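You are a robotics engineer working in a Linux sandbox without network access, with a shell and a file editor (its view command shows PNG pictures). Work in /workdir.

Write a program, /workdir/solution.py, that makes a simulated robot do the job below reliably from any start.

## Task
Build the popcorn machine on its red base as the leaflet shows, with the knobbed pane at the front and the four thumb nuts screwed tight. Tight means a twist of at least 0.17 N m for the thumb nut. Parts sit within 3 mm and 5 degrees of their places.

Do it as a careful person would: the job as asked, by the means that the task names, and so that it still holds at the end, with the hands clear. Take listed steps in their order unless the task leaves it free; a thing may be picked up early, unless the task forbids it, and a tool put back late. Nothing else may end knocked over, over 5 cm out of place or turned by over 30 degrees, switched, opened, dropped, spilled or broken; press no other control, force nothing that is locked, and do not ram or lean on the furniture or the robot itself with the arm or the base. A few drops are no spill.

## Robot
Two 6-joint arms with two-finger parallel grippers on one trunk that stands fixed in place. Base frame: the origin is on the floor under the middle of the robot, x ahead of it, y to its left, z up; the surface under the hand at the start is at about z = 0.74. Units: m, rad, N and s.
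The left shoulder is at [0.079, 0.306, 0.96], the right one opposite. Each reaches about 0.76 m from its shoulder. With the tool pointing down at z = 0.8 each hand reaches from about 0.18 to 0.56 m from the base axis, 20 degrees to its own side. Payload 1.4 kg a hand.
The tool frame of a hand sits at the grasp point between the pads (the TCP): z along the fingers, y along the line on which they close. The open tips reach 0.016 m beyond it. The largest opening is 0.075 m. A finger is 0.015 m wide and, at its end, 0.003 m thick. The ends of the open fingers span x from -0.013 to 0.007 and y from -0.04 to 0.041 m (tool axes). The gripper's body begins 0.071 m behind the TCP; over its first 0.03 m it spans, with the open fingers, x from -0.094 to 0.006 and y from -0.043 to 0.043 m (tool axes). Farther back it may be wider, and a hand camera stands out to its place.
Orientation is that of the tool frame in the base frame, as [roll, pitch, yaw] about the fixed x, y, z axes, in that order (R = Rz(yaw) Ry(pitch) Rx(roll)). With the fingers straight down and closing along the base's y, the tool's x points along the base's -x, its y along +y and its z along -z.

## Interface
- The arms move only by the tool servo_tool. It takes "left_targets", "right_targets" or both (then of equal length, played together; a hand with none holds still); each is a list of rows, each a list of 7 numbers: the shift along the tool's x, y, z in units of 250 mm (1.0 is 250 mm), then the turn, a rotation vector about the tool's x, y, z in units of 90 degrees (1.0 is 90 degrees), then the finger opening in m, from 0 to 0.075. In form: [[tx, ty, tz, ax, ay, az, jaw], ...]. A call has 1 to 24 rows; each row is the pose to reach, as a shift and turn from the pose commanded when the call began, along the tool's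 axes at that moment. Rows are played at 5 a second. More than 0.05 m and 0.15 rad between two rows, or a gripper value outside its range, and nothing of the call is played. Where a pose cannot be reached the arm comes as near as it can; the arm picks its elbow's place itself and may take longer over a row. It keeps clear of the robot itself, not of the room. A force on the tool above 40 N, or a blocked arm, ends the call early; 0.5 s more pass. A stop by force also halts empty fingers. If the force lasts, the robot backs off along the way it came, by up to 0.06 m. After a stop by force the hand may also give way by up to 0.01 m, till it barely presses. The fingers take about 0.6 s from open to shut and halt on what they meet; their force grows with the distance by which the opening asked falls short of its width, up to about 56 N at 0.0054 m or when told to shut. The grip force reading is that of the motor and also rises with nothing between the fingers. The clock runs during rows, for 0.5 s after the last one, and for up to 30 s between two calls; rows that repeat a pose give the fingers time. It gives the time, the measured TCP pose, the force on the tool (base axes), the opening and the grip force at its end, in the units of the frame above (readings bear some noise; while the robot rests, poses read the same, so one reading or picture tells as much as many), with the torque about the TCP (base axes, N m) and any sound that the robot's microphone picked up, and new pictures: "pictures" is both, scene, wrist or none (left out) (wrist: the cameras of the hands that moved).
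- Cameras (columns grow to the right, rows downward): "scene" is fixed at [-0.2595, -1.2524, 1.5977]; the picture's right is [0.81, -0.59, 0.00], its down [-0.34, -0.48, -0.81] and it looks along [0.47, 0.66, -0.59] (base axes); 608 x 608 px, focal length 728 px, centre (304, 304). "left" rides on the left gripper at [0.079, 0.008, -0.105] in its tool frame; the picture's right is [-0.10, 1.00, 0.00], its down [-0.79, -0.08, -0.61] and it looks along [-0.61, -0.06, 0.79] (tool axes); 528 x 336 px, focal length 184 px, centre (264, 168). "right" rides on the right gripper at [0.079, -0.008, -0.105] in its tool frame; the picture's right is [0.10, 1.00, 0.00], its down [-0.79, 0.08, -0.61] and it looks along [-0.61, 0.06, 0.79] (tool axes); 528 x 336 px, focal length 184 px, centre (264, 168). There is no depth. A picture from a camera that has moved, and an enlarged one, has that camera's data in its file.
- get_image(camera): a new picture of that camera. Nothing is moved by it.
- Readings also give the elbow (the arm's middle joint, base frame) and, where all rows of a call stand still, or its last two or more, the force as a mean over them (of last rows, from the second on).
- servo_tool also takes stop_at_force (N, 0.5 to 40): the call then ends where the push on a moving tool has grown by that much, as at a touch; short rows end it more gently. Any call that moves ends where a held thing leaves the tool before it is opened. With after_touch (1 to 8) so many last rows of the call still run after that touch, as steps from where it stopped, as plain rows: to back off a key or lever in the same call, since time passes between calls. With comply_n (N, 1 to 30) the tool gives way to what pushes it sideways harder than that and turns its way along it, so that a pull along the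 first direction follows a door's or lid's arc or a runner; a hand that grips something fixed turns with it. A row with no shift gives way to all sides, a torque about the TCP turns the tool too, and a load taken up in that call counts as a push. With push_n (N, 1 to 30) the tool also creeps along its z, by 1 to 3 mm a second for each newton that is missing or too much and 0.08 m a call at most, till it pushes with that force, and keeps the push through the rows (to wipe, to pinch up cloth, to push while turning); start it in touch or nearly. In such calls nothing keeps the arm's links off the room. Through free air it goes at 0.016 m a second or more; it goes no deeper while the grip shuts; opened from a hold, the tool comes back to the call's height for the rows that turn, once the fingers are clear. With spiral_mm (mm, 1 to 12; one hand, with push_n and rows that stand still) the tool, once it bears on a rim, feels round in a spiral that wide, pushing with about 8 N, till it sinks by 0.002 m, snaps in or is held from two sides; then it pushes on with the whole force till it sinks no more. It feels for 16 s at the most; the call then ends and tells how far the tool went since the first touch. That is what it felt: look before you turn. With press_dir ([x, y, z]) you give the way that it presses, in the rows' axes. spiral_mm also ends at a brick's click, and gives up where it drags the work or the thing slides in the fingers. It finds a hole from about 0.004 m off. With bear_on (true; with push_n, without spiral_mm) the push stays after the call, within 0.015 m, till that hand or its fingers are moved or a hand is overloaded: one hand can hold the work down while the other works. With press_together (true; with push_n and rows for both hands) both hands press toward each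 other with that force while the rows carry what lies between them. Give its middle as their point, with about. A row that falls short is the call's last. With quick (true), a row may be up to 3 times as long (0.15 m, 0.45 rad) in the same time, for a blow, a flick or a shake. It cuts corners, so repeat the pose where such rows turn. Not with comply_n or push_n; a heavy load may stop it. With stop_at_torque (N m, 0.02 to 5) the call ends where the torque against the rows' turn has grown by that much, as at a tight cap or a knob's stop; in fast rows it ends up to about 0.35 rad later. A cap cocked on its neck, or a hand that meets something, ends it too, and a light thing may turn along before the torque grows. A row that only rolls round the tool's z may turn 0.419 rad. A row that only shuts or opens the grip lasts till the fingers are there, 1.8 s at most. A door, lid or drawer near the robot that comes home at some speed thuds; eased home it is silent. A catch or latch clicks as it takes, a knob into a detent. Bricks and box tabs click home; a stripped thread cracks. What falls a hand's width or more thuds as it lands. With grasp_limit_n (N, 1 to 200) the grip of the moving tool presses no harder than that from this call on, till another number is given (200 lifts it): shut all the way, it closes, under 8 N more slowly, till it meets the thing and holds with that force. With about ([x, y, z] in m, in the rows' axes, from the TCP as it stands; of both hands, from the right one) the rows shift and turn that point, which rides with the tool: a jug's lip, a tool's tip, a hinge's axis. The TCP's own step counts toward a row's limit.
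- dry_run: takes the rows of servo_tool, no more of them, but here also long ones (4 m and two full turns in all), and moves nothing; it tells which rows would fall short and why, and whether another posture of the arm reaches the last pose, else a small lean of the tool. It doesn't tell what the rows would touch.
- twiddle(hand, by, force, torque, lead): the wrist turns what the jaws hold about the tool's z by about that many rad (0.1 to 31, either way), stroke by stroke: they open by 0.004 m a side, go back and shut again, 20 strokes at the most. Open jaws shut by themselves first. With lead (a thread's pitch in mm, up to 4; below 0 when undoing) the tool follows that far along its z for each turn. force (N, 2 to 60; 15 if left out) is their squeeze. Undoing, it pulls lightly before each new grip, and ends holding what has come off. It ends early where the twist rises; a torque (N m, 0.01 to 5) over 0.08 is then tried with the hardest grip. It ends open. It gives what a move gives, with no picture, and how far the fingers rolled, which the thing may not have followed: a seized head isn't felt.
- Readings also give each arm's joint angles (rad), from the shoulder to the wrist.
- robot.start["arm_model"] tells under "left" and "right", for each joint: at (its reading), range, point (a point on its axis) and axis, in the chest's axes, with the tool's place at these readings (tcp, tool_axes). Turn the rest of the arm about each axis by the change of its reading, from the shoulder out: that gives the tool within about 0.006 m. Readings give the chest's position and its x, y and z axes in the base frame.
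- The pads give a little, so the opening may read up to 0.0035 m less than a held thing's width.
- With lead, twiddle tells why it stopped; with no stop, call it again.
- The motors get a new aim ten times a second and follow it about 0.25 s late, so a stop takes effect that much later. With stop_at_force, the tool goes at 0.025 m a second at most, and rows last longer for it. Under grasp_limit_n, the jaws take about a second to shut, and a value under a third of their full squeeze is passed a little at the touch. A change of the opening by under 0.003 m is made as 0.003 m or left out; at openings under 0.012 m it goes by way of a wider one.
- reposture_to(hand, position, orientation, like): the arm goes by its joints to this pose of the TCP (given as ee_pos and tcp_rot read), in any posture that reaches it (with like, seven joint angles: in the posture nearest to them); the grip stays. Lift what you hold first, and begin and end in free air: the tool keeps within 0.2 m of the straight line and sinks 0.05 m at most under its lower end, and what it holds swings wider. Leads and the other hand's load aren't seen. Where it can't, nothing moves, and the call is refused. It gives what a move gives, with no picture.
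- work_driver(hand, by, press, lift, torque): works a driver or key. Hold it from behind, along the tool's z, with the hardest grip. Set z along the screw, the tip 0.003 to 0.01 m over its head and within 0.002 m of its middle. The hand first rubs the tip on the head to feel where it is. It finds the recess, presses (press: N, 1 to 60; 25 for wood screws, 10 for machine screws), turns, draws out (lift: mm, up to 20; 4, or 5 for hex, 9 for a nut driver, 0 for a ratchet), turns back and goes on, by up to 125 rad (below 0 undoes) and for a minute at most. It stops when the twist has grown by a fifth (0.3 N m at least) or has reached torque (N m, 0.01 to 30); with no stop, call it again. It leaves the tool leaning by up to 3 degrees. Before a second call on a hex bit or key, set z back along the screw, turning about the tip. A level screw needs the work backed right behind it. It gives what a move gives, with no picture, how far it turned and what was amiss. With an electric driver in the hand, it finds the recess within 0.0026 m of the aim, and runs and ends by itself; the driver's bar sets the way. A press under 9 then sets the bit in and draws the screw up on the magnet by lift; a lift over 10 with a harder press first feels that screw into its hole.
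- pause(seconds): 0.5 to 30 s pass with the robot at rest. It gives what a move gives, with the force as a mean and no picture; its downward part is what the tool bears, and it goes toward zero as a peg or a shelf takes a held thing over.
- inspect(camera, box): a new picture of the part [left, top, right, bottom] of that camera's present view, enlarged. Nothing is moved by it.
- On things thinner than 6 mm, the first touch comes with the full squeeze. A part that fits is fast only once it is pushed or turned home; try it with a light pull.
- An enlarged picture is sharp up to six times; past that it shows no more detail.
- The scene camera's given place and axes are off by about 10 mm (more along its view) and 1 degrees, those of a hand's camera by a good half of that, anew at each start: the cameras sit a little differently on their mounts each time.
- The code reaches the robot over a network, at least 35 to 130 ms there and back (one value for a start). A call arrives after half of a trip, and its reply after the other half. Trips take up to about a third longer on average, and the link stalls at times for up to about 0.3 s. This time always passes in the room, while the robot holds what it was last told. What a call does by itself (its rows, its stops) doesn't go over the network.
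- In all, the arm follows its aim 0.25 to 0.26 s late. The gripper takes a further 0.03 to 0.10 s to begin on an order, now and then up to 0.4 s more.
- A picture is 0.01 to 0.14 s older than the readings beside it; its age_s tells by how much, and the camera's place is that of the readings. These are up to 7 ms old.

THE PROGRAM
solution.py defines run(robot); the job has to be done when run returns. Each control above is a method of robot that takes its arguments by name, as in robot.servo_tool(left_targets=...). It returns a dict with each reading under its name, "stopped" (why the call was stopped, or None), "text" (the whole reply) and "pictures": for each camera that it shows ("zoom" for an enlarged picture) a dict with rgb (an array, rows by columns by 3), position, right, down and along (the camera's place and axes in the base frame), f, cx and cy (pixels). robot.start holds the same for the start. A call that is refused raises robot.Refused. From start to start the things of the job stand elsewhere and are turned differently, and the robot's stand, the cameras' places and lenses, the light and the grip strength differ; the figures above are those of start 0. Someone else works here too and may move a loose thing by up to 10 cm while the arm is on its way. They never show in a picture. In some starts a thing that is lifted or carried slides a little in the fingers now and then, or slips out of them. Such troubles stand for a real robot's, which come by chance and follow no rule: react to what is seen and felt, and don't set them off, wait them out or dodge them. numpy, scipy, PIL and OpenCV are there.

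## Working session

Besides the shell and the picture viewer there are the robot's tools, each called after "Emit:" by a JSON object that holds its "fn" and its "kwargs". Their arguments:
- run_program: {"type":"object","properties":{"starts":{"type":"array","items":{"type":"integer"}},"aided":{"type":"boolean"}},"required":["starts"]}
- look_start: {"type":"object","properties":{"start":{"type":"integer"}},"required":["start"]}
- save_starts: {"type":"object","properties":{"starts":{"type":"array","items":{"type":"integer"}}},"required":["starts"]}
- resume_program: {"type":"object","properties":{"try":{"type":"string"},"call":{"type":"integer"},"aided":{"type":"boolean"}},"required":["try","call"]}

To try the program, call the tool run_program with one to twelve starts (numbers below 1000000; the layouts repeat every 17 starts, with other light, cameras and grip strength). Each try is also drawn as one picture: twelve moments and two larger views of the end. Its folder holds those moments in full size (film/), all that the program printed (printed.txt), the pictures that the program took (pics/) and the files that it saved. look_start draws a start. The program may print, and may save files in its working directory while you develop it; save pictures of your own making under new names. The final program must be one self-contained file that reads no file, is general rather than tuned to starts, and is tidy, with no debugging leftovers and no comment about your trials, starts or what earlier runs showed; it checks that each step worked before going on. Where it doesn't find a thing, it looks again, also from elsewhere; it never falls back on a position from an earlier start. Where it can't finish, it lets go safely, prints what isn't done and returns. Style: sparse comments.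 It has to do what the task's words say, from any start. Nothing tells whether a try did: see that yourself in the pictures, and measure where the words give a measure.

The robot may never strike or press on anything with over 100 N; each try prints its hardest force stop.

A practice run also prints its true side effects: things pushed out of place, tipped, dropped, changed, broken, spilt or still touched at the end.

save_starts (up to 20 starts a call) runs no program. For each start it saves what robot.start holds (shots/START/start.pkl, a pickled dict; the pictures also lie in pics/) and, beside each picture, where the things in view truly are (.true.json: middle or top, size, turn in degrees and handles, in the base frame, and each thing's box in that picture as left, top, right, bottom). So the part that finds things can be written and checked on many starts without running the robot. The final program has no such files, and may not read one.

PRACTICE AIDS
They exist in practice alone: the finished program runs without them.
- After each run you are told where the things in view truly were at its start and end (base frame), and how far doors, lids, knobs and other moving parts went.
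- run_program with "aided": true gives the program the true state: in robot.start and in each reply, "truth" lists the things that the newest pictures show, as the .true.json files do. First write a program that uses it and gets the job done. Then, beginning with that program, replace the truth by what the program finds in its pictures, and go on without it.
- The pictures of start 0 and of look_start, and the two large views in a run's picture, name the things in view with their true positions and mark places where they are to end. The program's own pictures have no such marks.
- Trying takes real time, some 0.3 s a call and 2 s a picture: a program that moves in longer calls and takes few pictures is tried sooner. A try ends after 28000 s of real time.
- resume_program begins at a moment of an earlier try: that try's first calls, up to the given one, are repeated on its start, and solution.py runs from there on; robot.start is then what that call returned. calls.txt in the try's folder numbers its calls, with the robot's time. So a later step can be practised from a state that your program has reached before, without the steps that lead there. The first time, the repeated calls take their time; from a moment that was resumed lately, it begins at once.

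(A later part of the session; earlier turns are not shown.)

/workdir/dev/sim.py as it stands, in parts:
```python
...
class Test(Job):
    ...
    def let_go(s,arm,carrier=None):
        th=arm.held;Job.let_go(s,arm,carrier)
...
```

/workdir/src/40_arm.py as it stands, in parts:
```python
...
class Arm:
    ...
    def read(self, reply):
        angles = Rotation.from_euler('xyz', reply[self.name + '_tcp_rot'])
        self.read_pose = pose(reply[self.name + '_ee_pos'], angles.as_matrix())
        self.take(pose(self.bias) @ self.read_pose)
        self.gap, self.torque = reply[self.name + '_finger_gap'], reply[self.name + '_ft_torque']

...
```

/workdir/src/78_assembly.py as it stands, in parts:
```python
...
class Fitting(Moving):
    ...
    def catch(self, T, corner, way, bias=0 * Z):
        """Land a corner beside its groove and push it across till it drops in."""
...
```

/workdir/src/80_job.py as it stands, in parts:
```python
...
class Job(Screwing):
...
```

```bash
cd /workdir; cat src/74_handling.py; cat dev/w_mix.py; cat dev/mix.sh; cat build.sh
```

```text
# ---------------------------------------------------------------- looking, picking up and putting down

STEADY = spread_of(3, 4)
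NUDGED = spread_of((6, 6, 2), (6, 6, 80))
GRIPPED = spread_of((4, 0.8, 4), (12, 80, 12))
LIFT, BACK = 0.04, 0.055


def up(height):
    return pose(np.asarray(height)[..., None] * Z)


def spun(angle):
    return upright((0, 0, 0), angle)


def turned(T, period):
    """All poses that are as good as T for a shape with this symmetry."""
    return T @ spun(np.arange(0, 2 * PI - 1e-6, period or PI / 12))


def around(point, size):
    return point + grid(*[(-size, size)] * 3).T


def in_hand(thing):
    """Where a held thing is expected, centred and square between the pads, and how far it may be from there."""
    hand, pinch = thing.carrier.pose(), thing.local @ thing.grip
    T = hand @ pose(-pinch[1, 3] * Y) @ about(pinch[:3, 3], np.cross(pinch[:3, 1], Y)) @ thing.local
    carry = lever(T[:3, 3] - hand[:3, 3]) @ np.kron(np.eye(2), hand[:3, :3])
    return T, carry @ GRIPPED @ carry.T + spread_of(0, (0, 0, 150 * (thing.name == 'stirrer')))


def slips(thing):
    """Poses to which a held thing may have slid or swung between the pads."""
    hand = thing.carrier.pose()
    return [up(-drop) @ about(hand[:3, 3], swing * hand[:3, 1]) @ in_hand(thing)[0]
            for swing in (0, 0.2, -0.2, 0.45, -0.45) for drop in (0.008, 0.016, 0.024, 0.034) if drop < thing.shape.hull[:, 2].max() / 2]


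def edge_on(thing, eyes):
    """How much too flat an angle these eyes have on a plate, to make it out."""
    ways = unit(apply(inv(thing.pose()), eyes) - thing.shape.hull.mean(0))
    return (0.55 - abs(ways[..., 1])).clip(0) * bool(thing.kind and thing.kind.passable)


def cheapest(costs, count):
    return np.unravel_index(np.argsort(costs, None)[:min(count, np.isfinite(costs).sum())], costs.shape)


def taking(T, grips):
    at = T @ grips
    return np.stack([at @ up(-BACK), at @ up(-BACK / 2), at, up(LIFT) @ at], -3)


def giving(T, grips, depth):
    at = T @ grips
    return np.stack([up(depth + 0.02) @ at, up(depth / 2) @ at, at, at @ up(-0.035)], -3)


class Handling(Scene):
    """Looks at single parts, picks them up and lets them go."""

    def match(self, views, prior, spread, others=()):
        """The best fit near the prior, or else near other poses; None if the pictures do not show the thing."""
        best, bar = None, -1
        starts = [prior, prior, *nudge(prior, self.random.multivariate_normal(np.zeros(6), spread, 3)), *others]
        for k, T in enumerate(starts):
            found = fit(views, T, spread, 50) if k else fit(views, T, spread / 4, 20)
            worth = merit(found, prior if k < 5 else T, spread) - 0.04 * (k > 0) - 0.04 * (k >= 5)
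            if worth > bar and found[1] > 0.38 and colour_match(views[0], found[0]) > 0.1:
                best, bar = found, worth
            if k and best and best[1] > 0.62:
                break
        seen(views, (best or found)[0], prior, best[1] if best else 0)
        return best

    def blind(self, arm, thing):
        return edge_on(thing, (arm.pose() @ arm.mount)[:3, 3]) > 0.33

    def look(self, arm, thing, spread=NUDGED):
        """Move the thing's estimate to where the arm's camera shows it; False if it does not."""
        if self.blind(arm, thing):
            return False
        pictures, prior, others = [arm.close_up(thing.points(0.015))], thing.pose(), ()
        if isinstance(thing.carrier, Arm):
            prior, spread = in_hand(thing)
            spread, others = spread + (arm is not thing.carrier) * 2 * STEADY, slips(thing)
        found = self.match(self.views(thing.shape, pictures, thing), prior, spread, others)
        if found:
            thing.put(found[0], thing.carrier)
        return bool(found)

    def view(self, arm, thing, points, distance=0.24, across=0 * Z, ahead=()):
        """Take the camera to where it looks down on points of a thing, across a given line and out of the other arm's way."""
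        draw, target, screens = self.random.uniform, points.mean(0), self.screens(arm, thing)
        pitch, far = draw(-0.4, 1.0, 3000), draw(0.95, 2.0, 3000) ** 2
        T = viewpoints(arm, target, far * distance, bearing(arm, target) + draw(-1.2, 1.2, 3000), pitch, draw(-0.8, 0.8, 3000))
        q, eyes = arm.joints(T)[0], (T @ arm.mount)[:, :3, 3]
        costs = 0.5 * (self.effort(arm, T[:, None]) + pitch) + 0.2 * norm(q - arm.q, axis=1) + 1.5 * far
        costs += 2 * (unit(eyes - target) @ across) ** 2 + 6 * edge_on(thing, eyes + thing.points().mean(0) - target)
        (ranked,), best = cheapest(costs, 3000), []
        while len(ranked) and len(best) < 60:
            some, ranked = ranked[:100], ranked[100:]
            balls = arm.balls(q[some], arm.jaw)
            room = np.min([self.apart(arm, *balls, theirs) for theirs in (self.other(arm).q, *ahead)], 0)
            best += list(some[(self.clearance(arm, q[some], arm.jaw) > 0.035) & (room > 0.055)])
        if not best:
            raise Trouble('no view for the %s arm' % arm.name)
        hidden = np.array([1 - unhidden(points, eye, screens).mean() for eye in eyes[best]])
        k = np.argmin(costs[best] + 3 * hidden + draw(0, self.doubt, len(best)))
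        log('view', arm.name, *(round(float(v[k]), 2) for v in (far[best] * distance, pitch[best], hidden, edge_on(thing, eyes[best]))))
        self.travel(arm, q[best[k]])

    def effort(self, arm, tools):
        """How awkward each run of tool poses is; infinite if out of reach."""
        q, room = arm.joints(tools)
        room = room.min(-1)
        return np.where(room > 0.03, 0.05 / room.clip(0.01) + 0.08 * (q[..., 4:] ** 2).sum(-1).mean(-1), np.inf)

    def crowding(self, arm, tools, jaw, skip=(), extra=()):
        """A cost for each run of tool poses that passes close to things; infinite if the hand would touch."""
        q, least = arm.joints(tools)[0], np.zeros(0)
        if len(q):
            least = self.clearance(arm, q.reshape(-1, 6), jaw, skip, partner=False, extra=extra).reshape(q.shape[:-1]).min(-1)
        return np.where(least > 0.0002, 0.002 / (least.clip(0) + 0.003), np.inf)

    def grasp(self, arm, thing, grip):
        """Close the hand on a thing, with the tool at this pose in the thing's frame."""
        kind = thing.kind
        arm.jaw = kind.opening
        near = inv(grip) @ up(0.018) @ grip if thing is self.base else up(-0.018)
        stages = (up(-BACK), NUDGED), (near, STEADY + NUDGED / 16)
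        if kind.passable:
            self.view(arm, thing, thing.points()[::6], 0.2)
            if not self.look(arm, thing, NUDGED + spread_of(0, 15)):
                raise Lost(thing)
        self.travel(arm, arm.joints(thing.pose() @ grip @ up(-BACK))[0])
        for standoff, spread in stages:
            arm.reach(thing.pose() @ grip @ standoff, 0.004)
            if kind.passable:
                continue
            before = thing.pose()
            if not self.look(arm, thing, spread):
                arm.line(before @ grip @ up(-BACK))
                raise Lost(thing)
            if norm(diff(thing.pose() @ grip, before @ grip)[:3]) > 0.003:
                arm.reach(thing.pose() @ grip @ standoff, 0.004)
        arm.reach(thing.pose() @ grip, 0.0025, 0.006)
        arm.grip(0, 6, grasp_limit_n=kind.squeeze)
        log('gap', thing.name, round(arm.gap * 1000, 1))
        if not kind.least < arm.gap < kind.width + 0.004:
            arm.grip(kind.opening)
            arm.line(arm.pose() @ up(-BACK))
            raise Lost(thing)
        thing.put(thing.pose(), arm)
        thing.grip, arm.held = grip, thing
        thing.put(in_hand(thing)[0], arm)

    def check_hold(self, arm):
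        """See how the thing lies in the hand; True if it has shifted there."""
        thing, before = arm.held, arm.held.pose()
        if not self.look(arm, thing) and not thing.kind.passable:
            log('not seen in hand')
        return norm(diff(thing.pose(), before)[:3]) > 0.005

    def pick(self, arm, thing, grip, lift=LIFT):
        self.rest(self.other(arm))
        if arm.held is thing:
            return
        self.grasp(arm, thing, grip)
        thing.home = thing.pose()
        raised = up(lift) @ thing.pose()
        for _ in range(3):
            arm.reach(raised @ inv(thing.local), 0.005)
            if not self.check_hold(arm):
                break

    def let_go(self, arm, carrier=None):
        thing = arm.held
        if thing.carrier is arm:
            thing.put(thing.pose(), carrier)
        arm.held, arm.sag = None, 0 * arm.sag
        arm.send([arm.q] * 4, arm.gap + 0.01)
        arm.line(arm.pose() @ up(-0.035))

    def set_down(self, arm, T):
        thing = arm.held
        self.travel(arm, arm.joints(up(LIFT) @ T @ inv(thing.local))[0])
        self.check_hold(arm)
        arm.reach(up(0.01) @ T @ inv(thing.local), 0.003)
        arm.line(up(-0.002) @ T @ inv(thing.local), 0.004, force=-1.5 * Z, at=thing.local[:3, 3])
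        self.let_go(arm)
        thing.put(upright((*thing.pose()[:2, 3], T[2, 3]), yaw_of(thing.pose())))


START=int(os.getcwd().split('start')[-1])
def check(job,robot,tag):
    try:
        tr=scene(robot,'after_%s'%tag)
        b=[t for t in tr if 'machine base' in t['name']]
        if not b: return
        B=upright(np.array(b[0]['centre']),np.radians(b[0]['yaw']))
        log('TRUTH',tag,[(TN.get(t['name'],t['name']),(apply(inv(B),np.array(t['centre']))*1000+(0,-3,2)).round().tolist(),t.get('tilt')) for t in tr if t is not b[0] and norm(np.array(t['centre'][:2])-B[:2,3])<.13 and t['centre'][2]>.79])
    except Exception: log(traceback.format_exc())
def clock(robot): return 'wall %.0f cpu %.0f sim %.0f'%(time.time()-T0,time.process_time(),robot.last['time'])
SETS={}
def body(job,robot):
    log('START',time.strftime('%X'))
    if not job.things: job.learn();save(job,'learn')
    order=MODES.get(START,range(20));gen=job.steps();steps=[next(gen) for _ in range(5)]
    for k in order:
        if k>=5 and len(steps)==5: log('DRAG',clock(robot));steps+=list(gen);save(job,'drag')
        if k=='x': continue
        step=steps[k]
        if k in(6,7,8) and START in PAIR:
            ps=sorted(steps[6:9],key=lambda s:s[1][0]!=steps[5][1][0]);step=ps[k-6]
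        if step[0]=='nut' and not job.named('roof')[0].fitted: step=('nut',(*steps[5][1][:2],138),0,9)
        log('STEP',k,step,clock(robot));globals().update(SETS.get((START,k),{}))
        try: job.step(*step)
        except Trouble as t:
            log('GAVE UP',k,t);job.withdraw()
            if step[0] in('post','roof'): break
        save(job,'%d'%k);check(job,robot,k)
    job.withdraw();log('END',clock(robot))
run=guarded(None,body)
#!/bin/bash
# dev/mix.sh 'LIMIT=..;MODES={};PAIR=()'
cd /workdir; cp dev/w_mix.py dev/_w.py; echo "$1" >> dev/_w.py; ./build.sh _w.py
#!/bin/bash
# ./build.sh [wrapper.py] : concatenates src (and the development harness and a wrapper) into solution.py
cd /workdir; cat src/*.py > solution.py
if [ -n "$1" ]; then cat dev/harness.py dev/$1 >> solution.py; fi
python -m py_compile solution.py && wc -l < solution.py
```

```bash
cd /workdir; cat src/50_world.py; cat dev/harness.py
```

```text
# ---------------------------------------------------------------- things and free paths

class Thing:
    """A part, whose pose is kept relative to what carries it: the table, a hand or the base."""

    def __init__(self, name, shape, T, carrier=None):
        self.name, self.shape, self.carrier, self.local = name, shape, carrier, T
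        self.kind, self.grip, self.goal, self.home = None, None, T, T
        self.fitted = self.dropped = False

    def pose(self):
        return self.local if self.carrier is None else self.carrier.pose() @ self.local

    def put(self, T, carrier=None):
        self.carrier, self.local = carrier, T if carrier is None else inv(carrier.pose()) @ T

    def points(self, margin=0.0):
        return (apply(self.pose(), self.shape.hull)[:, None] + np.r_[np.eye(3), -np.eye(3)] * margin).reshape(-1, 3)

    def distance(self, points, T=None, within=0.1):
        local = apply(inv(self.pose() if T is None else T), points.reshape(-1, 3))
        hull = self.shape.hull
        out = norm(np.maximum(np.maximum(hull.min(0) - local, local - hull.max(0)), 0), axis=1)
        near = out < within
        out[near] = np.maximum(self.shape.distance(local[near]), np.where(out[near] > 0, out[near], -1))
        return out.reshape(points.shape[:-1])


BODY = [Thing('crossbar', Shape().block(310, 860, 760, 852), np.eye(4)), Thing('mast', Shape().drum(70, 852, 70, 1600, (-40, 0)), np.eye(4))]
BODY += [Thing('shoulder', Shape().drum(110, 852, 110, 1010, (60, 300 * side)), np.eye(4)) for side in (-1, 1)]


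class World:
    def __init__(self, robot):
        self.left, self.right = Arm(robot, 'left'), Arm(robot, 'right')
        self.table, self.things, self.mates, self.doubt = 0.74, [], [], 0.0
        self.random = np.random.default_rng(0)

    def other(self, arm):
        return self.left if arm is self.right else self.right

    def clearance(self, arm, q, jaw, skip=(), load=None, partner=True, extra=()):
        """Least distance from the arm, and from a load (thing, pose in the tool), to everything else."""
        q = np.atleast_2d(q)
        centres, radii = arm.balls(q, jaw)
        own = np.arange(len(radii)) >= len(radii) - len(ARM_BALLS)
        if load:
            points = apply(arm.pose(q) @ load[1], load[0].shape.hull)
            centres = np.concatenate([centres, points], 1)
            radii, own = np.r_[radii, np.zeros(points.shape[1])], np.r_[own, np.zeros(points.shape[1], bool)]
            skip = (*skip, load[0])
        least = (centres[..., 2] - radii).min(1) - self.table
        for part in BODY:
            least = np.minimum(least, (part.distance(centres[:, ~own]) - (radii + 0.012 * (radii != CAMERA * MM))[~own]).min(1))
        for thing in (*self.things, *extra):
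            if thing not in skip:
                least = np.minimum(least, (thing.distance(centres) - radii).min(1))
        return np.minimum(least, self.apart(arm, centres, radii + 0.018 * own, self.other(arm).q) - 0.005) if partner else least

    def apart(self, arm, centres, radii, q):
        """How far sets of spheres are from the other arm at these joint angles."""
        other, least = self.other(arm), np.full(len(centres), 0.15)
        theirs, sizes = other.balls(q, other.gap)
        sizes[-len(ARM_BALLS):] += 0.018
        near = norm(centres[:, ::4, None] - theirs[::4], axis=-1).min((1, 2)) < 0.3
        least[near] = (norm(centres[near, :, None] - theirs, axis=-1) - radii[:, None] - sizes).min((1, 2), initial=1)
        return least

    def route(self, arm, goal, margin=0.025):
        """Joint waypoints to the goal through free air, by growing a tree from either end."""
        load, jaw, draw = arm.held and (arm.held, arm.held.local), max(arm.gap, arm.jaw), self.random
        ends = np.array([arm.q, goal])
        at_ends = self.clearance(arm, ends, jaw, load=load)

        def span(a, b):
            return norm((a - b) * (0.45, 0.4, 0.35, 0.22, 0.18, 0.13), axis=-1)

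        def advance(a, b):
            """The share of the way from a to b that is free."""
            shares = np.linspace(0, 1, 3 + int(span(a, b) / 0.012))
            for stride in (4, 1):
                q = a + shares[::stride, None] * (b - a)
                need = np.minimum(margin, (at_ends - 0.002 + 6 * margin * span(q[:, None], ends)).min(1))
                blocked = np.flatnonzero(self.clearance(arm, q, jaw, load=load) < need)
                shares = shares[:max(blocked[0] * stride - 1, 1)] if len(blocked) else shares
            return shares[-1]

        def grow(tree, target):
            path = min(tree, key=lambda path: span(path[-1], target))
            share = advance(path[-1], target)
            if share == 1 or share * span(path[-1], target) > 0.02:
                tree.append(path + [path[-1] + share * (target - path[-1])])
            return share == 1

        trees = [[arm.q]], [[goal]]
        if advance(*ends) == 1:
            return [goal]
        for k in range(160):
            mine, scatter = trees[k % 2], min(0.1 + k / 120, 0.6)
            if k % 4 < 2:
                lift, back = ((0, 0.05), (0.06, 0), (0.04, 0.04), (0.12, 0), (0, 0.1), (0.12, 0.05))[k // 4 % 6]
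                T = arm.pose(mine[draw.integers(len(mine))][-1])
                target = arm.joints(pose(lift * Z) @ T @ pose(-back * Z))[0]
            else:
                target = arm.q + draw.random() * (goal - arm.q) + scatter * draw.normal((0, -1, 0, -1, 0, 0))
            grow(mine, target.clip(np.maximum(LOW + 0.06, (-9, -9, 0.5, -9, -9, -9)), HIGH - 0.06))
            if grow(trees[1 - k % 2], mine[-1][-1]):
                rest, path = trees[0][-1] + trees[1][-1][-2::-1], []
                while len(rest) > 1:
                    rest = next((rest[j:] for j in range(len(rest) - 1, 1, -1) if advance(rest[0], rest[j]) == 1), rest[1:])
                    path.append(rest[0])
                return path
        if margin > 0.008:
            return self.route(arm, goal, margin / 2)
        raise Trouble('no free way for the %s arm' % arm.name)

    def travel(self, arm, goal):
        if not arm.glide(self.route(arm, goal), 0.7 if arm.held else 1.0):
            raise Trouble('the %s arm was stopped on its way' % arm.name)

    def screens(self, arm, *things):
        """What may hide these things from the arm's camera, apart from its own hand."""
        out = [(other.shape, other.pose(), 0.001) for other in self.things if other not in things and len(other.shape.lines)]
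        return out + [(hand_solids(self.other(arm).gap), self.other(arm).pose(), 0.003)]

    def views(self, shape, pictures, *things):
        return [(shape, picture, hand_screen(picture, 0.0015) + self.screens(picture.arm, *things)) for picture in pictures]




# ================================================================ development harness (not part of the program)
import pickle,os,time,sys,traceback
np.set_printoptions(precision=1,suppress=True,linewidth=220)
_log=open('log.txt','w',buffering=1)
def log(*a): print('[%d]'%Spy.n,*a,file=_log)
T0=time.time()
class Spy:
    n=0
    def __init__(s,r): s.r=r;s.start=r.start;s.Refused=r.Refused;s.last=r.start
    def __getattr__(s,name):
        def call(**kw):
            Spy.n+=1
            if time.time()-T0>LIMIT*60: raise TimeoutError('wall limit')
            try: out=getattr(s.r,name)(**kw)
            except s.Refused as e: log('REFUSED',name,e);raise
            odd={k:v for k,v in out.items() if v is not None and not k.startswith(('left_','right_','chest')) and 'joints allow' not in k and 'it has an f' not in k+str(v) and k not in('text','time','pictures','truth') and k not in('camera','stops so far','taken') and not k.startswith('stopped in')}
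            if odd: log('  !',name,str(odd)[:300])
            if 'right_ee_pos' in out: s.last=out
            return out
        return call
os.makedirs('fits',exist_ok=True);FITS=dict(on=True,k=0)
def seen(views,T,prior,score):
    import types;thing=types.SimpleNamespace(name=next((n for n,k in KINDS.items() if k.shape is views[0][0]),'frame')+'/'+views[0][1].arm.name[0])
    FITS['k']+=1;name='%04d_%d'%(Spy.n,FITS['k']);ims=[]
    log('   fit',name,thing.name,'%.2f'%score,'%.2f'%colour_match(views[0],T),diff(T,prior)*1000)
    if not FITS['on']: return
    for shape,p,screens in views:
        im=p.rgb.copy()
        for u,v in edge_points(shape,T,p,screens,6)[1]: cv2.circle(im,(int(u*16),int(v*16)),9,(0,255,255),-1,cv2.LINE_AA,4)
        ims.append(im[::-1,::-1,::-1])
    cv2.imwrite('fits/%s.jpg'%name,np.hstack(ims))
    pickle.dump((thing.name,T,prior,score,[(p.rgb,p.f,p.centre,p.T,p.tool,p.jaw,p.arm.grey,[(s.solids,s.opaque,T,g) for s,T,g in sc]) for _,p,sc in views]),open('fits/%s.pkl'%name,'wb'))
def save(job,tag):
    def ref(c): return None if c is None else ('arm',c.name) if isinstance(c,Arm) else ('thing',job.things.index(c))
    things=[dict({k:v for k,v in vars(t).items() if k not in('shape','kind','carrier')},carrier=ref(t.carrier),shape=None if t.kind else vars(t.shape)) for t in job.things]
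    arms={a.name:dict({k:v for k,v in vars(a).items() if k not in('robot','held')},held=ref(a.held)) for a in(job.left,job.right)}
    rest={k:v for k,v in vars(job).items() if k not in('things','left','right','body','base','robot','mates')}
    pickle.dump((Spy.n,things,arms,rest,job.left.robot.start),open('cp_%s.pkl'%tag,'wb'));log('CHECKPOINT',tag,'time %.0f'%job.left.robot.last['time'])
def restore(cls,robot,path):
    n,things,arms,rest,start=pickle.load(open(path,'rb'));Spy.n=n;robot.start=start;job=cls(robot);vars(job).update(rest)
    for d in things:
        t=Thing(d['name'],None,None);vars(t).update(d);job.things.append(t)
        if d['shape'] is None: t.kind=KINDS[t.name];t.shape=t.kind.shape
        else: t.kind=None;t.shape=Shape();vars(t.shape).update(d['shape'])
    def deref(c): return c and(getattr(job,c[1]) if c[0]=='arm' else job.things[c[1]])
    for t in job.things: t.carrier=deref(t.carrier)
    for k,d in arms.items(): a=getattr(job,k);vars(a).update(d);a.held=deref(a.held)
    job.base=job.named('base')[0];return job
TN={'popcorn machine base':'base','steel pan':'pan','heater ring':'heater','popping pot':'pot','brass stirrer':'stirrer','popping pot lid':'lid','corner post':'post','serving pane':'knobbed pane','machine roof':'roof','popcorn sign':'sign','kernel cup':'cup','thumb nut':'nut'}
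def truth(robot,cameras=('scene',),raw=False):
    out=[]
    for c in cameras: out+=robot.get_image(camera=c).get('truth') or []
    if raw: log(out)
    return out
def shot(name,*pics): cv2.imwrite(name+'.png',np.hstack([p.rgb[::-1,::-1,::-1] for p in pics]))
def guarded(path,body):
    def run(robot):
        robot=Spy(robot);job=restore(Job,robot,'/workdir/runs/'+path) if path else Job(robot)
        try: body(job,robot)
        except Exception: log(traceback.format_exc())
    return run
def scene(robot,name):
    r=robot.get_image(camera='scene');cv2.imwrite('%s.jpg'%name,r['pictures']['scene']['rgb'][...,::-1]);return r.get('truth') or []
def where_from(job):
    tb=traceback.extract_tb(sys.exc_info()[2]);scene(job.left.robot,'trouble_%04d'%Spy.n);save(job,'trouble_%04d'%Spy.n)
    return '>'.join(f.name for f in tb)+':%d'%tb[-1].lineno
def probe(job,stud):
    try:
        job.sight(job.right.held);log('  PROBE',diff(job.where(),stud.local)[:3]*1000,(stud.local-stud.goal)[:3,3]*1000)
    except Trouble as t: log('  PROBE',t)

_rec=open('sends.pkl','wb');_send=Arm.send
def send(s,aims,jaw=None,**o):
    a0,q0=s.aim,s.q
    try: return _send(s,aims,jaw,**o)
    finally:
        f=sys._getframe(1);pickle.dump((Spy.n,s.side,[x.f_code.co_name for x in(f,f.f_back,f.f_back.f_back)],a0,q0,np.float32(aims),s.q,s.sag,s.held and s.held.name,s.in_step),_rec);_rec.flush()
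Arm.send=send
```

```bash
cd /workdir; for d in runs/032_start9 runs/032_start13; do grep -E "STEP|END" $d/log.txt | cut -c1-130 | awk 'NR%3==1'; done; nproc; cat dev/t22.py; cat dev/sum.sh
```

```text
[87] STEP 0 ('pan', (0, 0, -4), 0, 58.5) wall 169 cpu 38 sim 112
[200] STEP 3 ('stirrer', (0, 0, 24.6), 0, 30) wall 370 cpu 65 sim 302
[347] STEP 6 ('post', (np.int64(-80), np.int64(-65), -27), 0, 27) wall 761 cpu 99 sim 524
[564] STEP 9 ('narrow pane', (np.int64(-80), 0, 0), 1.5707963267948966, 130) wall 1196 cpu 144 sim 858
[768] STEP 12 ('knobbed pane', (0, -65, 0), 0, 130) wall 1841 cpu 232 sim 1218
[1065] STEP 15 ('nut', (np.int64(-80), np.int64(-65), 138), 0, 9) wall 3047 cpu 282 sim 1784
[1611] STEP 18 ('cup', (0, 36, 119.7), 0, 18.3) wall 6041 cpu 358 sim 2943
[170] STEP 0 ('pan', (0, 0, -4), 0, 58.5) wall 258 cpu 55 sim 250
[293] STEP 3 ('stirrer', (0, 0, 24.6), 0, 30) wall 475 cpu 87 sim 456
[564] STEP 6 ('post', (np.int64(80), np.int64(65), -27), 0, 27) wall 1160 cpu 172 sim 893
[772] STEP 9 ('narrow pane', (np.int64(80), 0, 0), 1.5707963267948966, 130) wall 1596 cpu 209 sim 1225
[985] STEP 12 ('knobbed pane', (0, -65, 0), 0, 130) wall 2207 cpu 279 sim 1593
[1481] STEP 15 ('nut', (np.int64(80), np.int64(65), 138), 0, 9) wall 4208 cpu 385 sim 2491
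[1925] STEP 18 ('cup', (0, 36, 119.7), 0, 18.3) wall 6748 cpu 430 sim 3539
2
exec(open('/workdir/dev/fake.py').read())
np.set_printoptions(precision=1)
def plan(job,thing,goals,depth):
    take=job.take_costs(job.right,thing);give,goal=job.give_costs(thing,goals,depth*MM,take);cost=(take+give).min();how='d'
    if cost>1.6:
        ideal,_=job.give_costs(thing,goals,depth*MM)
        p=job.plan_passes(thing,take,ideal) if thing.kind.passable else job.plan_relay(thing,ideal)
        if p and p[0]<cost+.6: cost=p[0];how='p%d'%len(p[2]) if thing.kind.passable else 'r'+p[1].name[0]
    thing.carrier,thing.local=job.base,goals[0]
    return '%s %s%.1f'%(thing.name[:4],how+':',cost) if cost>3.3 or thing.name in('roof','cup') else ''
for k in map(int,sys.argv[1:]):
    job=fakeworld(k);out=[];t0=time.time()
    for name,z,d in (('pan',-4,58.5),('heater',-1.5,56),('pot',20.5,34),('stirrer',23.5,31),('lid',64.5,4)):
        thing=job.named(name)[0];out.append(plan(job,thing,turned(pose((0,0,z*MM)),thing.shape.period),d))
    try:
        for _ in range(3):
            if job.misplacement(job.base.pose())>=1:
                g,path,way=job.plan_drag();job.base.put(path[-1]);out.append('DRAG %.0f mis %.1f'%(norm(path[-1,:3,3]-path[0,:3,3])*1000,job.misplacement(path[-1])))
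    except Trouble as e: out.append(str(e))
    job.relay=lambda t,a,g,s:(t.put(s),out.append('STAGE %s'%s[:2,3].round(2)));job.keep_in_reach(job.named('roof')[0],up(.13),.017)
    posts=sorted(job.named('post'),key=lambda t:t.pose()[0,3]);nar=sorted(job.named('narrow pane'),key=lambda t:t.pose()[0,3])
    S=sorted(SOCKETS,key=lambda s:-norm(apply(job.base.pose(),np.r_[s,0]*MM)-shoulder(-1)))
    for thing,at,yaw,depth in [(p,(*s,-27),0,27) for p,s in zip(posts,S)]+[(nar[0],(80,0,0),PI/2,130),(nar[1],(-80,0,0),PI/2,130),(job.named('wide pane')[0],(0,65,0),0,130),(job.named('knobbed pane')[0],(0,-65,0),0,130),(job.named('roof')[0],(0,0,130),0,17),*[(c,(0,36,119.7),0,18.3) for c in job.named('cup')],(job.named('sign')[0],(0,-10,143),0,15)]:
        out.append(plan(job,thing,turned(upright(np.array(at)*MM,yaw),thing.shape.period),depth))
    print(k,' '.join(o for o in out if o),'t%.0f'%(time.time()-t0),flush=True)
#!/bin/bash
# dev/sum.sh RUN : troubles of each start, deduplicated
python - "$1" <<'P'
import sys,glob,re,collections
for d in sorted(glob.glob('/workdir/runs/%s_start*'%sys.argv[1]),key=lambda d:int(d.split('start')[-1])):
    step='learn';out=collections.OrderedDict();end=''
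    try: L=open(d+'/log.txt').read().split('\n')
    except OSError: continue
    for l in L:
        m=re.match(r"\[(\d+)\] STEP (\d+) \('([a-z ]+)",l)
        if m: step=m[2]+' '+m[3]
        m=re.match(r'\[(\d+)\] (TROUBLE|GAVE UP|Traceback)(.*)',l)
        if m:
            t=m[3].replace('install>','').replace('persist>','').replace(' the ',' ').replace('route>route>','')
            out.setdefault((step,'GAVE UP' if m[2]=='GAVE UP' else t[:100]),[]).append(m[1])
        if ' END ' in l: end=l
    print('==',d.split('start')[-1],end or 'at '+step)
    for (s,t),c in out.items(): print('  ',s,'@'+c[0],'x%d'%len(c)*(len(c)>1),t)
P
```

```bash
cd /workdir; (time timeout 550 python dev/sim.py 029_start20/cp_drag.pkl 8) 2>&1 | tail -8 | cut -c1-200
```

```text
    TROUBLE the narrow pane did not go in persist>install>install>seat:24
    direct narrow pane 0.84
    TROUBLE the narrow pane did not go in persist>install>install>seat:24
FAILED the narrow pane did not go in

real	0m34.253s
user	0m32.797s
sys	0m2.259s
```

```bash
cd /workdir; cat dev/sim.py; timeout 550 python dev/sim.py 029_start20/cp_drag.pkl 8 2>&1 | head -40 | cut -c1-200
```

```text
# smoke test on a kinematic mock: python dev/sim.py CHECKPOINT [first step]
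exec(open('/workdir/dev/fake.py').read())
import traceback,os
np.set_printoptions(precision=1)
V=[int(os.environ.get("V",0))]
def log(*a):
    if V[0] or str(a[0]).split()[0] in('TROUBLE','pass','relay','direct','strokes','drag') and a[0]!='drag': print('   ',*a,flush=True)
def seen(*a): pass
def shot(*a): pass
def probe(*a): pass
def where_from(job):
    tb=traceback.extract_tb(sys.exc_info()[2]);return '>'.join(f.name for f in tb)+':%d'%tb[-1].lineno
class Spy: n=0
class Mock:
    class Refused(Exception): pass
    def __init__(s,job):
        s.job=job;s.start=job.left.robot.start;s.t=0;s.pics=0;s.calls=0;s.last={'right_ft_torque':0,'right_grip_force':0}
        s.q={a.name:a.q.copy() for a in(job.left,job.right)};s.cmd={a.name:forward(a.aim,a.side) for a in(job.left,job.right)};s.gap={a.name:a.gap for a in(job.left,job.right)}
        for a in(job.left,job.right): a.robot=s;a.bias=0*a.bias
    def reply(s):
        s.calls+=1;out={'stopped':None}
        for n,side in(('left',1),('right',-1)):
            T=forward(s.q[n],side);out.update({n+'_ee_pos':T[:3,3],n+'_tcp_rot':Rotation.from_matrix(T[:3,:3]).as_euler('xyz'),n+'_finger_gap':s.gap[n],n+'_ft_torque':[0,0,getattr(s,'tz',0)]})
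        return out
    def servo_tool(s,left_targets=None,right_targets=None,**o):
        n='left' if left_targets else 'right';arm=getattr(s.job,n);rows=np.array(left_targets or right_targets);assert len(rows)<=24
        prev=np.eye(4)
        for r in rows:
            D=pose(r[:3]*.25,matrix(r[3:6]*PI/2));d=diff(D,prev);prev=D
            if norm(d[:3])>.05*(3 if o.get('quick') else 1) or norm(d[3:])>.15*(3 if o.get('quick') else 1): raise s.Refused('step')
            T=s.cmd[n]@D;a=inverse(T,arm.side)[0];s.q[n]=s.q[n].clip(a-DEADBAND,a+DEADBAND)
        s.cmd[n]=T;s.t+=len(rows)*.2+.6
        if rows[-1,6]>0: s.gap[n]=rows[-1,6]
        elif not arm.held: s.gap[n]=min((t for t in s.job.things if t.kind),key=lambda t:t.distance(apply(arm.pose(),[(0,0,.012)]))[0]).kind.width
        return s.reply()
    def reposture_to(s,hand,position,orientation,like):
        s.cmd[hand]=pose(position,Rotation.from_euler('xyz',orientation).as_matrix());return s.reply()
    def get_image(s,camera,key=None):
        s.pics+=1;arm=getattr(s.job,camera);T=forward(s.q[camera],arm.side)@arm.given_mount
        return {'pictures':{key or camera:dict(s.start['pictures'][camera],position=T[:3,3],right=T[:3,0],down=T[:3,1],along=T[:3,2])}}
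    def inspect(s,camera,box): return s.get_image(camera,'zoom')
class Test(Job):
    k=0
    def match(s,views,prior,spread,others=()): return prior,.7,np.diag([1e7]*3+[1e4]*3),np.zeros(6)
    def bear(s,poses,force=0*Z,at=0*Z): Job.bear(s,poses)
    def drag(s,grip,path): s.base.put(path[-1])
    def misfit(s,*a): Job.misfit(s,*a);return 0
    def pinch(s,*a): s.k+=1;s.right.robot.tz=.5*(s.k>3);Job.pinch(s,*a)
    def tighten(s,*a): s.k=0;Job.tighten(s,*a)
    def settle(s,T,d): Job.settle(s,T,d+.004);Job.settle(s,T,d);return True
    def let_go(s,arm,carrier=None):
        th=arm.held;Job.let_go(s,arm,carrier)
    def install(s,thing,goal,depth):
        Job.install(s,thing,goal,depth);thing.local=thing.goal
arg=sys.argv[1]
job=fakeworld(int(arg)) if arg.isdigit() else fakejob('/workdir/runs/'+arg)
job.__class__=Test;m=Mock(job);job.mates=[];job.doubt=0
for t in job.things:
    t.goal=t.home=t.local;t.dropped=False
done=sum(t.fitted for t in job.things);first=int(sys.argv[2]) if len(sys.argv)>2 else 0
for k,step in enumerate(job.steps()):
    if k<done: continue
    if k<first:
        t=min((t for t in job.named(step[0]) if not t.fitted),key=lambda t:t.pose()[0,3]);t.carrier=job.base;t.local=t.goal=upright(np.array(step[1])*MM,step[2]);t.fitted=True;continue
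    t0,s0,p0,c0=time.time(),m.t,m.pics,m.calls
    try: job.step(*step)
    except Trouble as e: print('FAILED',e);break
    print(k,step[0],'cpu %.0f sim %.0f pics %d calls %d'%(time.time()-t0,m.t-s0,m.pics-p0,m.calls-c0),flush=True)
job.withdraw()
    relay roof right 2.3 [ 325.6 -696.1  737.7] [  0. -10.  27.] [-0.3  0.  -0.9]
    direct post inf
    relay post left 1.16 [234.6 -93.9 737.7] [  0.   0. 130.] [-0.  -0.5 -0.9]
    direct post 0.66
8 post cpu 7 sim 88 pics 20 calls 35
    direct narrow pane 1.7
    pass 2.42 [(29, array([330. ,  70. , 903.2]), array([-47.,   0., 119.]), array([ 0.9,  0. , -0.5]), array([ 15.7,   0. , 119. ]), array([-0.8,  0. , -0.6]))]
    TROUBLE the narrow pane did not go in persist>install>install>seat:24
    direct narrow pane 0.84
    TROUBLE the narrow pane did not go in persist>install>install>seat:24
    direct narrow pane 0.84
    TROUBLE the narrow pane did not go in persist>install>install>seat:24
    direct narrow pane 0.84
    TROUBLE the narrow pane did not go in persist>install>install>seat:24
    direct narrow pane 0.84
    TROUBLE the narrow pane did not go in persist>install>install>seat:24
    direct narrow pane 0.84
    TROUBLE the narrow pane did not go in persist>install>install>seat:24
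    direct narrow pane 0.84
    TROUBLE the narrow pane did not go in persist>install>install>seat:24
    direct narrow pane 0.84
    TROUBLE the narrow pane did not go in persist>install>install>seat:24
FAILED the narrow pane did not go in
```

```bash
cd /workdir; python - <<'E'
import re
s=open('dev/sim.py').read()
s=s.replace("    def let_go(s,arm","    def catch(s,*a): Job.catch(s,*a);return True\n    def let_go(s,arm")
open('dev/sim.py','w').write(s)
E
cat dev/ed.py; cat dev/fake.py; cat src/64_kinds.py
```

```text
def sub(f,a,b):
    import glob
    f=glob.glob('/workdir/src/%s*'%f)[0] if '/' not in f else f
    s=open(f).read();assert s.count(a)==1,(f,a,s.count(a));open(f,'w').write(s.replace(a,b))
def cut(f,a,b,new):
    """replace from the start of a up to the start of b"""
    import glob
    f=glob.glob('/workdir/src/%s*'%f)[0] if '/' not in f else f
    s=open(f).read();assert s.count(a)==1,(f,a,s.count(a));i=s.index(a);j=s.index(b,i+1) if b else len(s);open(f,'w').write(s[:i]+new+s[j:])
exec(open('/workdir/dev/load.py').read())
import time,types
def log(*a): pass
def fakejob(path='/workdir/runs/013_start7/cp_learn.pkl',cls=None):
    n,things,arms,rest,start=pickle.load(open(path,'rb'));robot=types.SimpleNamespace(start=start);job=(cls or Job)(robot);vars(job).update(rest)
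    for d in things:
        t=Thing(d['name'],None,None);vars(t).update(d);job.things.append(t)
        if d['shape'] is None: t.kind=KINDS[t.name];t.shape=t.kind.shape
        else: t.kind=None;t.shape=Shape();vars(t.shape).update(d['shape'])
    def deref(c): return c and(getattr(job,c[1]) if c[0]=='arm' else job.things[c[1]])
    for t in job.things: t.carrier=deref(t.carrier)
    for k,d in arms.items(): a=getattr(job,k);vars(a).update(d);a.held=deref(a.held)
    job.base=job.named('base')[0];return job
from lay import layout
NAMES={'popcorn machine base':'base','steel pan':'pan','heater ring':'heater','popping pot':'pot','brass stirrer':'stirrer','popping pot lid':'lid','corner post':'post','serving pane':'knobbed pane','machine roof':'roof','popcorn sign':'sign','kernel cup':'cup'}
def fakeworld(k):
    job=fakejob();job.things=[];job.table=.74
    for a in(job.left,job.right): a.offset=a.offset*0;a.shift=np.zeros(3)
    for t in layout(k):
        n=NAMES.get(t['name'],t['name']);c=t['centre'];yaw=np.radians(t['yaw'])
        if n=='sign':
            R=upright((c[0],c[1],.74),yaw)
            for (name,rack,_,slots),T in zip(RACKS,(R,upright((c[0]+.1,c[1]+.155,.74),yaw))):
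                job.things.append(Thing(name,rack,T))
                for kind,at in slots: job.add(kind,T@pose(np.array(at)*MM))
            job.table_edge=c[0]-.138
        elif n in KINDS and 'pane' not in n and n!='post': job.add(n,upright((c[0],c[1],.74+KINDS[n].floor+.002*(n=='roof')),yaw))
    job.base=job.named('base')[0];return job
def loadfit(run,k):
    f=sorted(glob.glob('/workdir/runs/%s*/fits/*_%s.pkl'%(run,k)))[0];d=pickle.load(open(f,'rb'));name,T,prior,score,pics=d[:5];views=[]
    shape=KINDS[name[:-2]].shape if name[:-2] in KINDS else KINDS['base'].shape
    for rgb,fo,c,PT,tl,jaw,grey,sc in pics:
        p=Picture.__new__(Picture);p.rgb,p.f,p.centre,p.T,p.tool,p.jaw=rgb,fo,c,PT,tl,jaw;p.size=np.array(rgb.shape[1::-1]);p.smooth=cv2.GaussianBlur(rgb.astype(np.float32),(0,0),.7);p.arm=types.SimpleNamespace(grey=grey)
        scr=[]
        for so,op,ST,g in sc:
            s=Shape();s.solids,s.opaque=so,op;scr.append((s,ST,g))
        views.append((shape,p,scr))
    return name,T,prior,score,views
# ---------------------------------------------------------------- the parts and where to grip them

def degrees(first, last, step):
    return np.radians(np.arange(first, last + 1e-6, step))


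def round_grips(z, tilts):
    heading, tilt = grid(degrees(0, 345, 15), tilts)
    return tool(z * MM * Z, heading, tilt), 0.3 * abs(tilt - 0.15)


def flat_grips(points, tilts, headings=(0, PI)):
    index, heading, tilt = grid(range(len(points)), headings, tilts)
    points = np.array(points, float)[index.astype(int)]
    return tool(points[:, :3] * MM, heading, tilt), points[:, 3] + 0.3 * abs(tilt - 0.1)


def wall_grips(radius, z, angles, tilts, cost=0.0):
    poses, costs = flat_grips([(0, radius, z, cost)], tilts)
    return (upright((0, 0, 0), angles)[:, None] @ poses).reshape(-1, 4, 4), np.tile(costs, len(angles))


def joined(*families):
    return tuple(np.concatenate(column) for column in zip(*families))


class Kind:
    """A shape, its level that shows best from above, and grips with their costs and the width they close on."""

    def __init__(self, shape, level, width, grips, floor=0.0, squeeze=200):
        self.shape, self.level, self.width, self.floor = shape, level * MM, width * MM, floor * MM
        self.grips, self.costs = grips
        self.opening, self.least = min(self.width + 0.018, OPEN), max(self.width - 0.0065, 0.0008)
        self.squeeze, self.passable = squeeze, level > 60 and width < 5


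def plate_grips(a, z, lower):
    """Grips on the top edge of an upright plate, and on its sides at these heights."""
    top = [(x, 0, z, abs(x) / 250) for x in np.linspace(12 - a / 2, a / 2 - 12, 7)]
    sides = [flat_grips([(x, 0, low, 0.4) for low in lower], degrees(45, 105, 15), [heading])
             for x, heading in ((10 - a / 2, 0), (a / 2 - 10, PI))]
    return joined(flat_grips(top, degrees(-30, 70, 10)), *sides)


def pane_kind(a, knob=False):
    return Kind(pane_shape(a, knob), 129, 3, plate_grips(a, 119, (70, 95, 115)))


def socket_grips():
    walls = [([(i * 94.1, j * 65, -8, 0) for i, j in CORNERS], (-PI / 2, PI / 2)), ([(i * 80, j * 79.1, -8, 0) for i, j in CORNERS], (0, PI))]
    poses, costs = joined(*(flat_grips(points, degrees(14, 34, 10), headings) for points, headings in walls))
    return poses @ pose((-0.0005, 0, -0.016)), costs


TILTS = degrees(-20, 50, 10)
KINDS = {
    'base': Kind(base_shape(), 50, 7.8, socket_grips(), floor=50),
    'pan': Kind(pan_shape(), 20, 3, joined(wall_grips(47.5, 22, np.array([0, PI]), TILTS),
                                           wall_grips(62.5, 22, np.array([1, 3]) * PI / 2, TILTS, 0.2))),
    'heater': Kind(heater_shape(), 22, 51, round_grips(20, TILTS)),
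    'pot': Kind(pot_shape(), 48, 4, wall_grips(42.5, 48, degrees(0, 345, 15), TILTS)),
    'stirrer': Kind(stirrer_shape(), 8, 18, round_grips(29, TILTS)),
    'lid': Kind(lid_shape(), 7, 21, round_grips(31, TILTS)),
    'post': Kind(post_shape(), 157, 20, flat_grips([(0, 0, z, abs(z - 130) / 500) for z in (70, 100, 130, 150)],
                                                   degrees(-30, 100, 10), degrees(0, 270, 90))),
    'narrow pane': pane_kind(118),
    'wide pane': pane_kind(148),
    'knobbed pane': pane_kind(148, True),
    'roof': Kind(roof_shape(), 8, 16, flat_grips([(x, -10, 27, abs(x) / 100) for x in (-20, 0, 20)], TILTS)),
    'nut': Kind(nut_shape(), 14, 24.6, round_grips(19.5, TILTS)),
    'cup': Kind(cup_shape(), 42, 40, round_grips(44, TILTS), squeeze=12),
    'sign': Kind(sign_shape(), 62, 4, plate_grips(110, 56, [48])),
}
RACKS = (
    ('pane rack', pane_rack(), 0.134, [('sign', (0, 0, 13)), ('knobbed pane', (0, 50, 5)), ('narrow pane', (0, 100, 5)),
                                       ('narrow pane', (0, 150, 5)), ('wide pane', (0, 200, 5))]),
    ('post rack', post_rack(), 0.163, [('post', (0, y, 6)) for y in (-90, -30, 30, 90)]),
)
```

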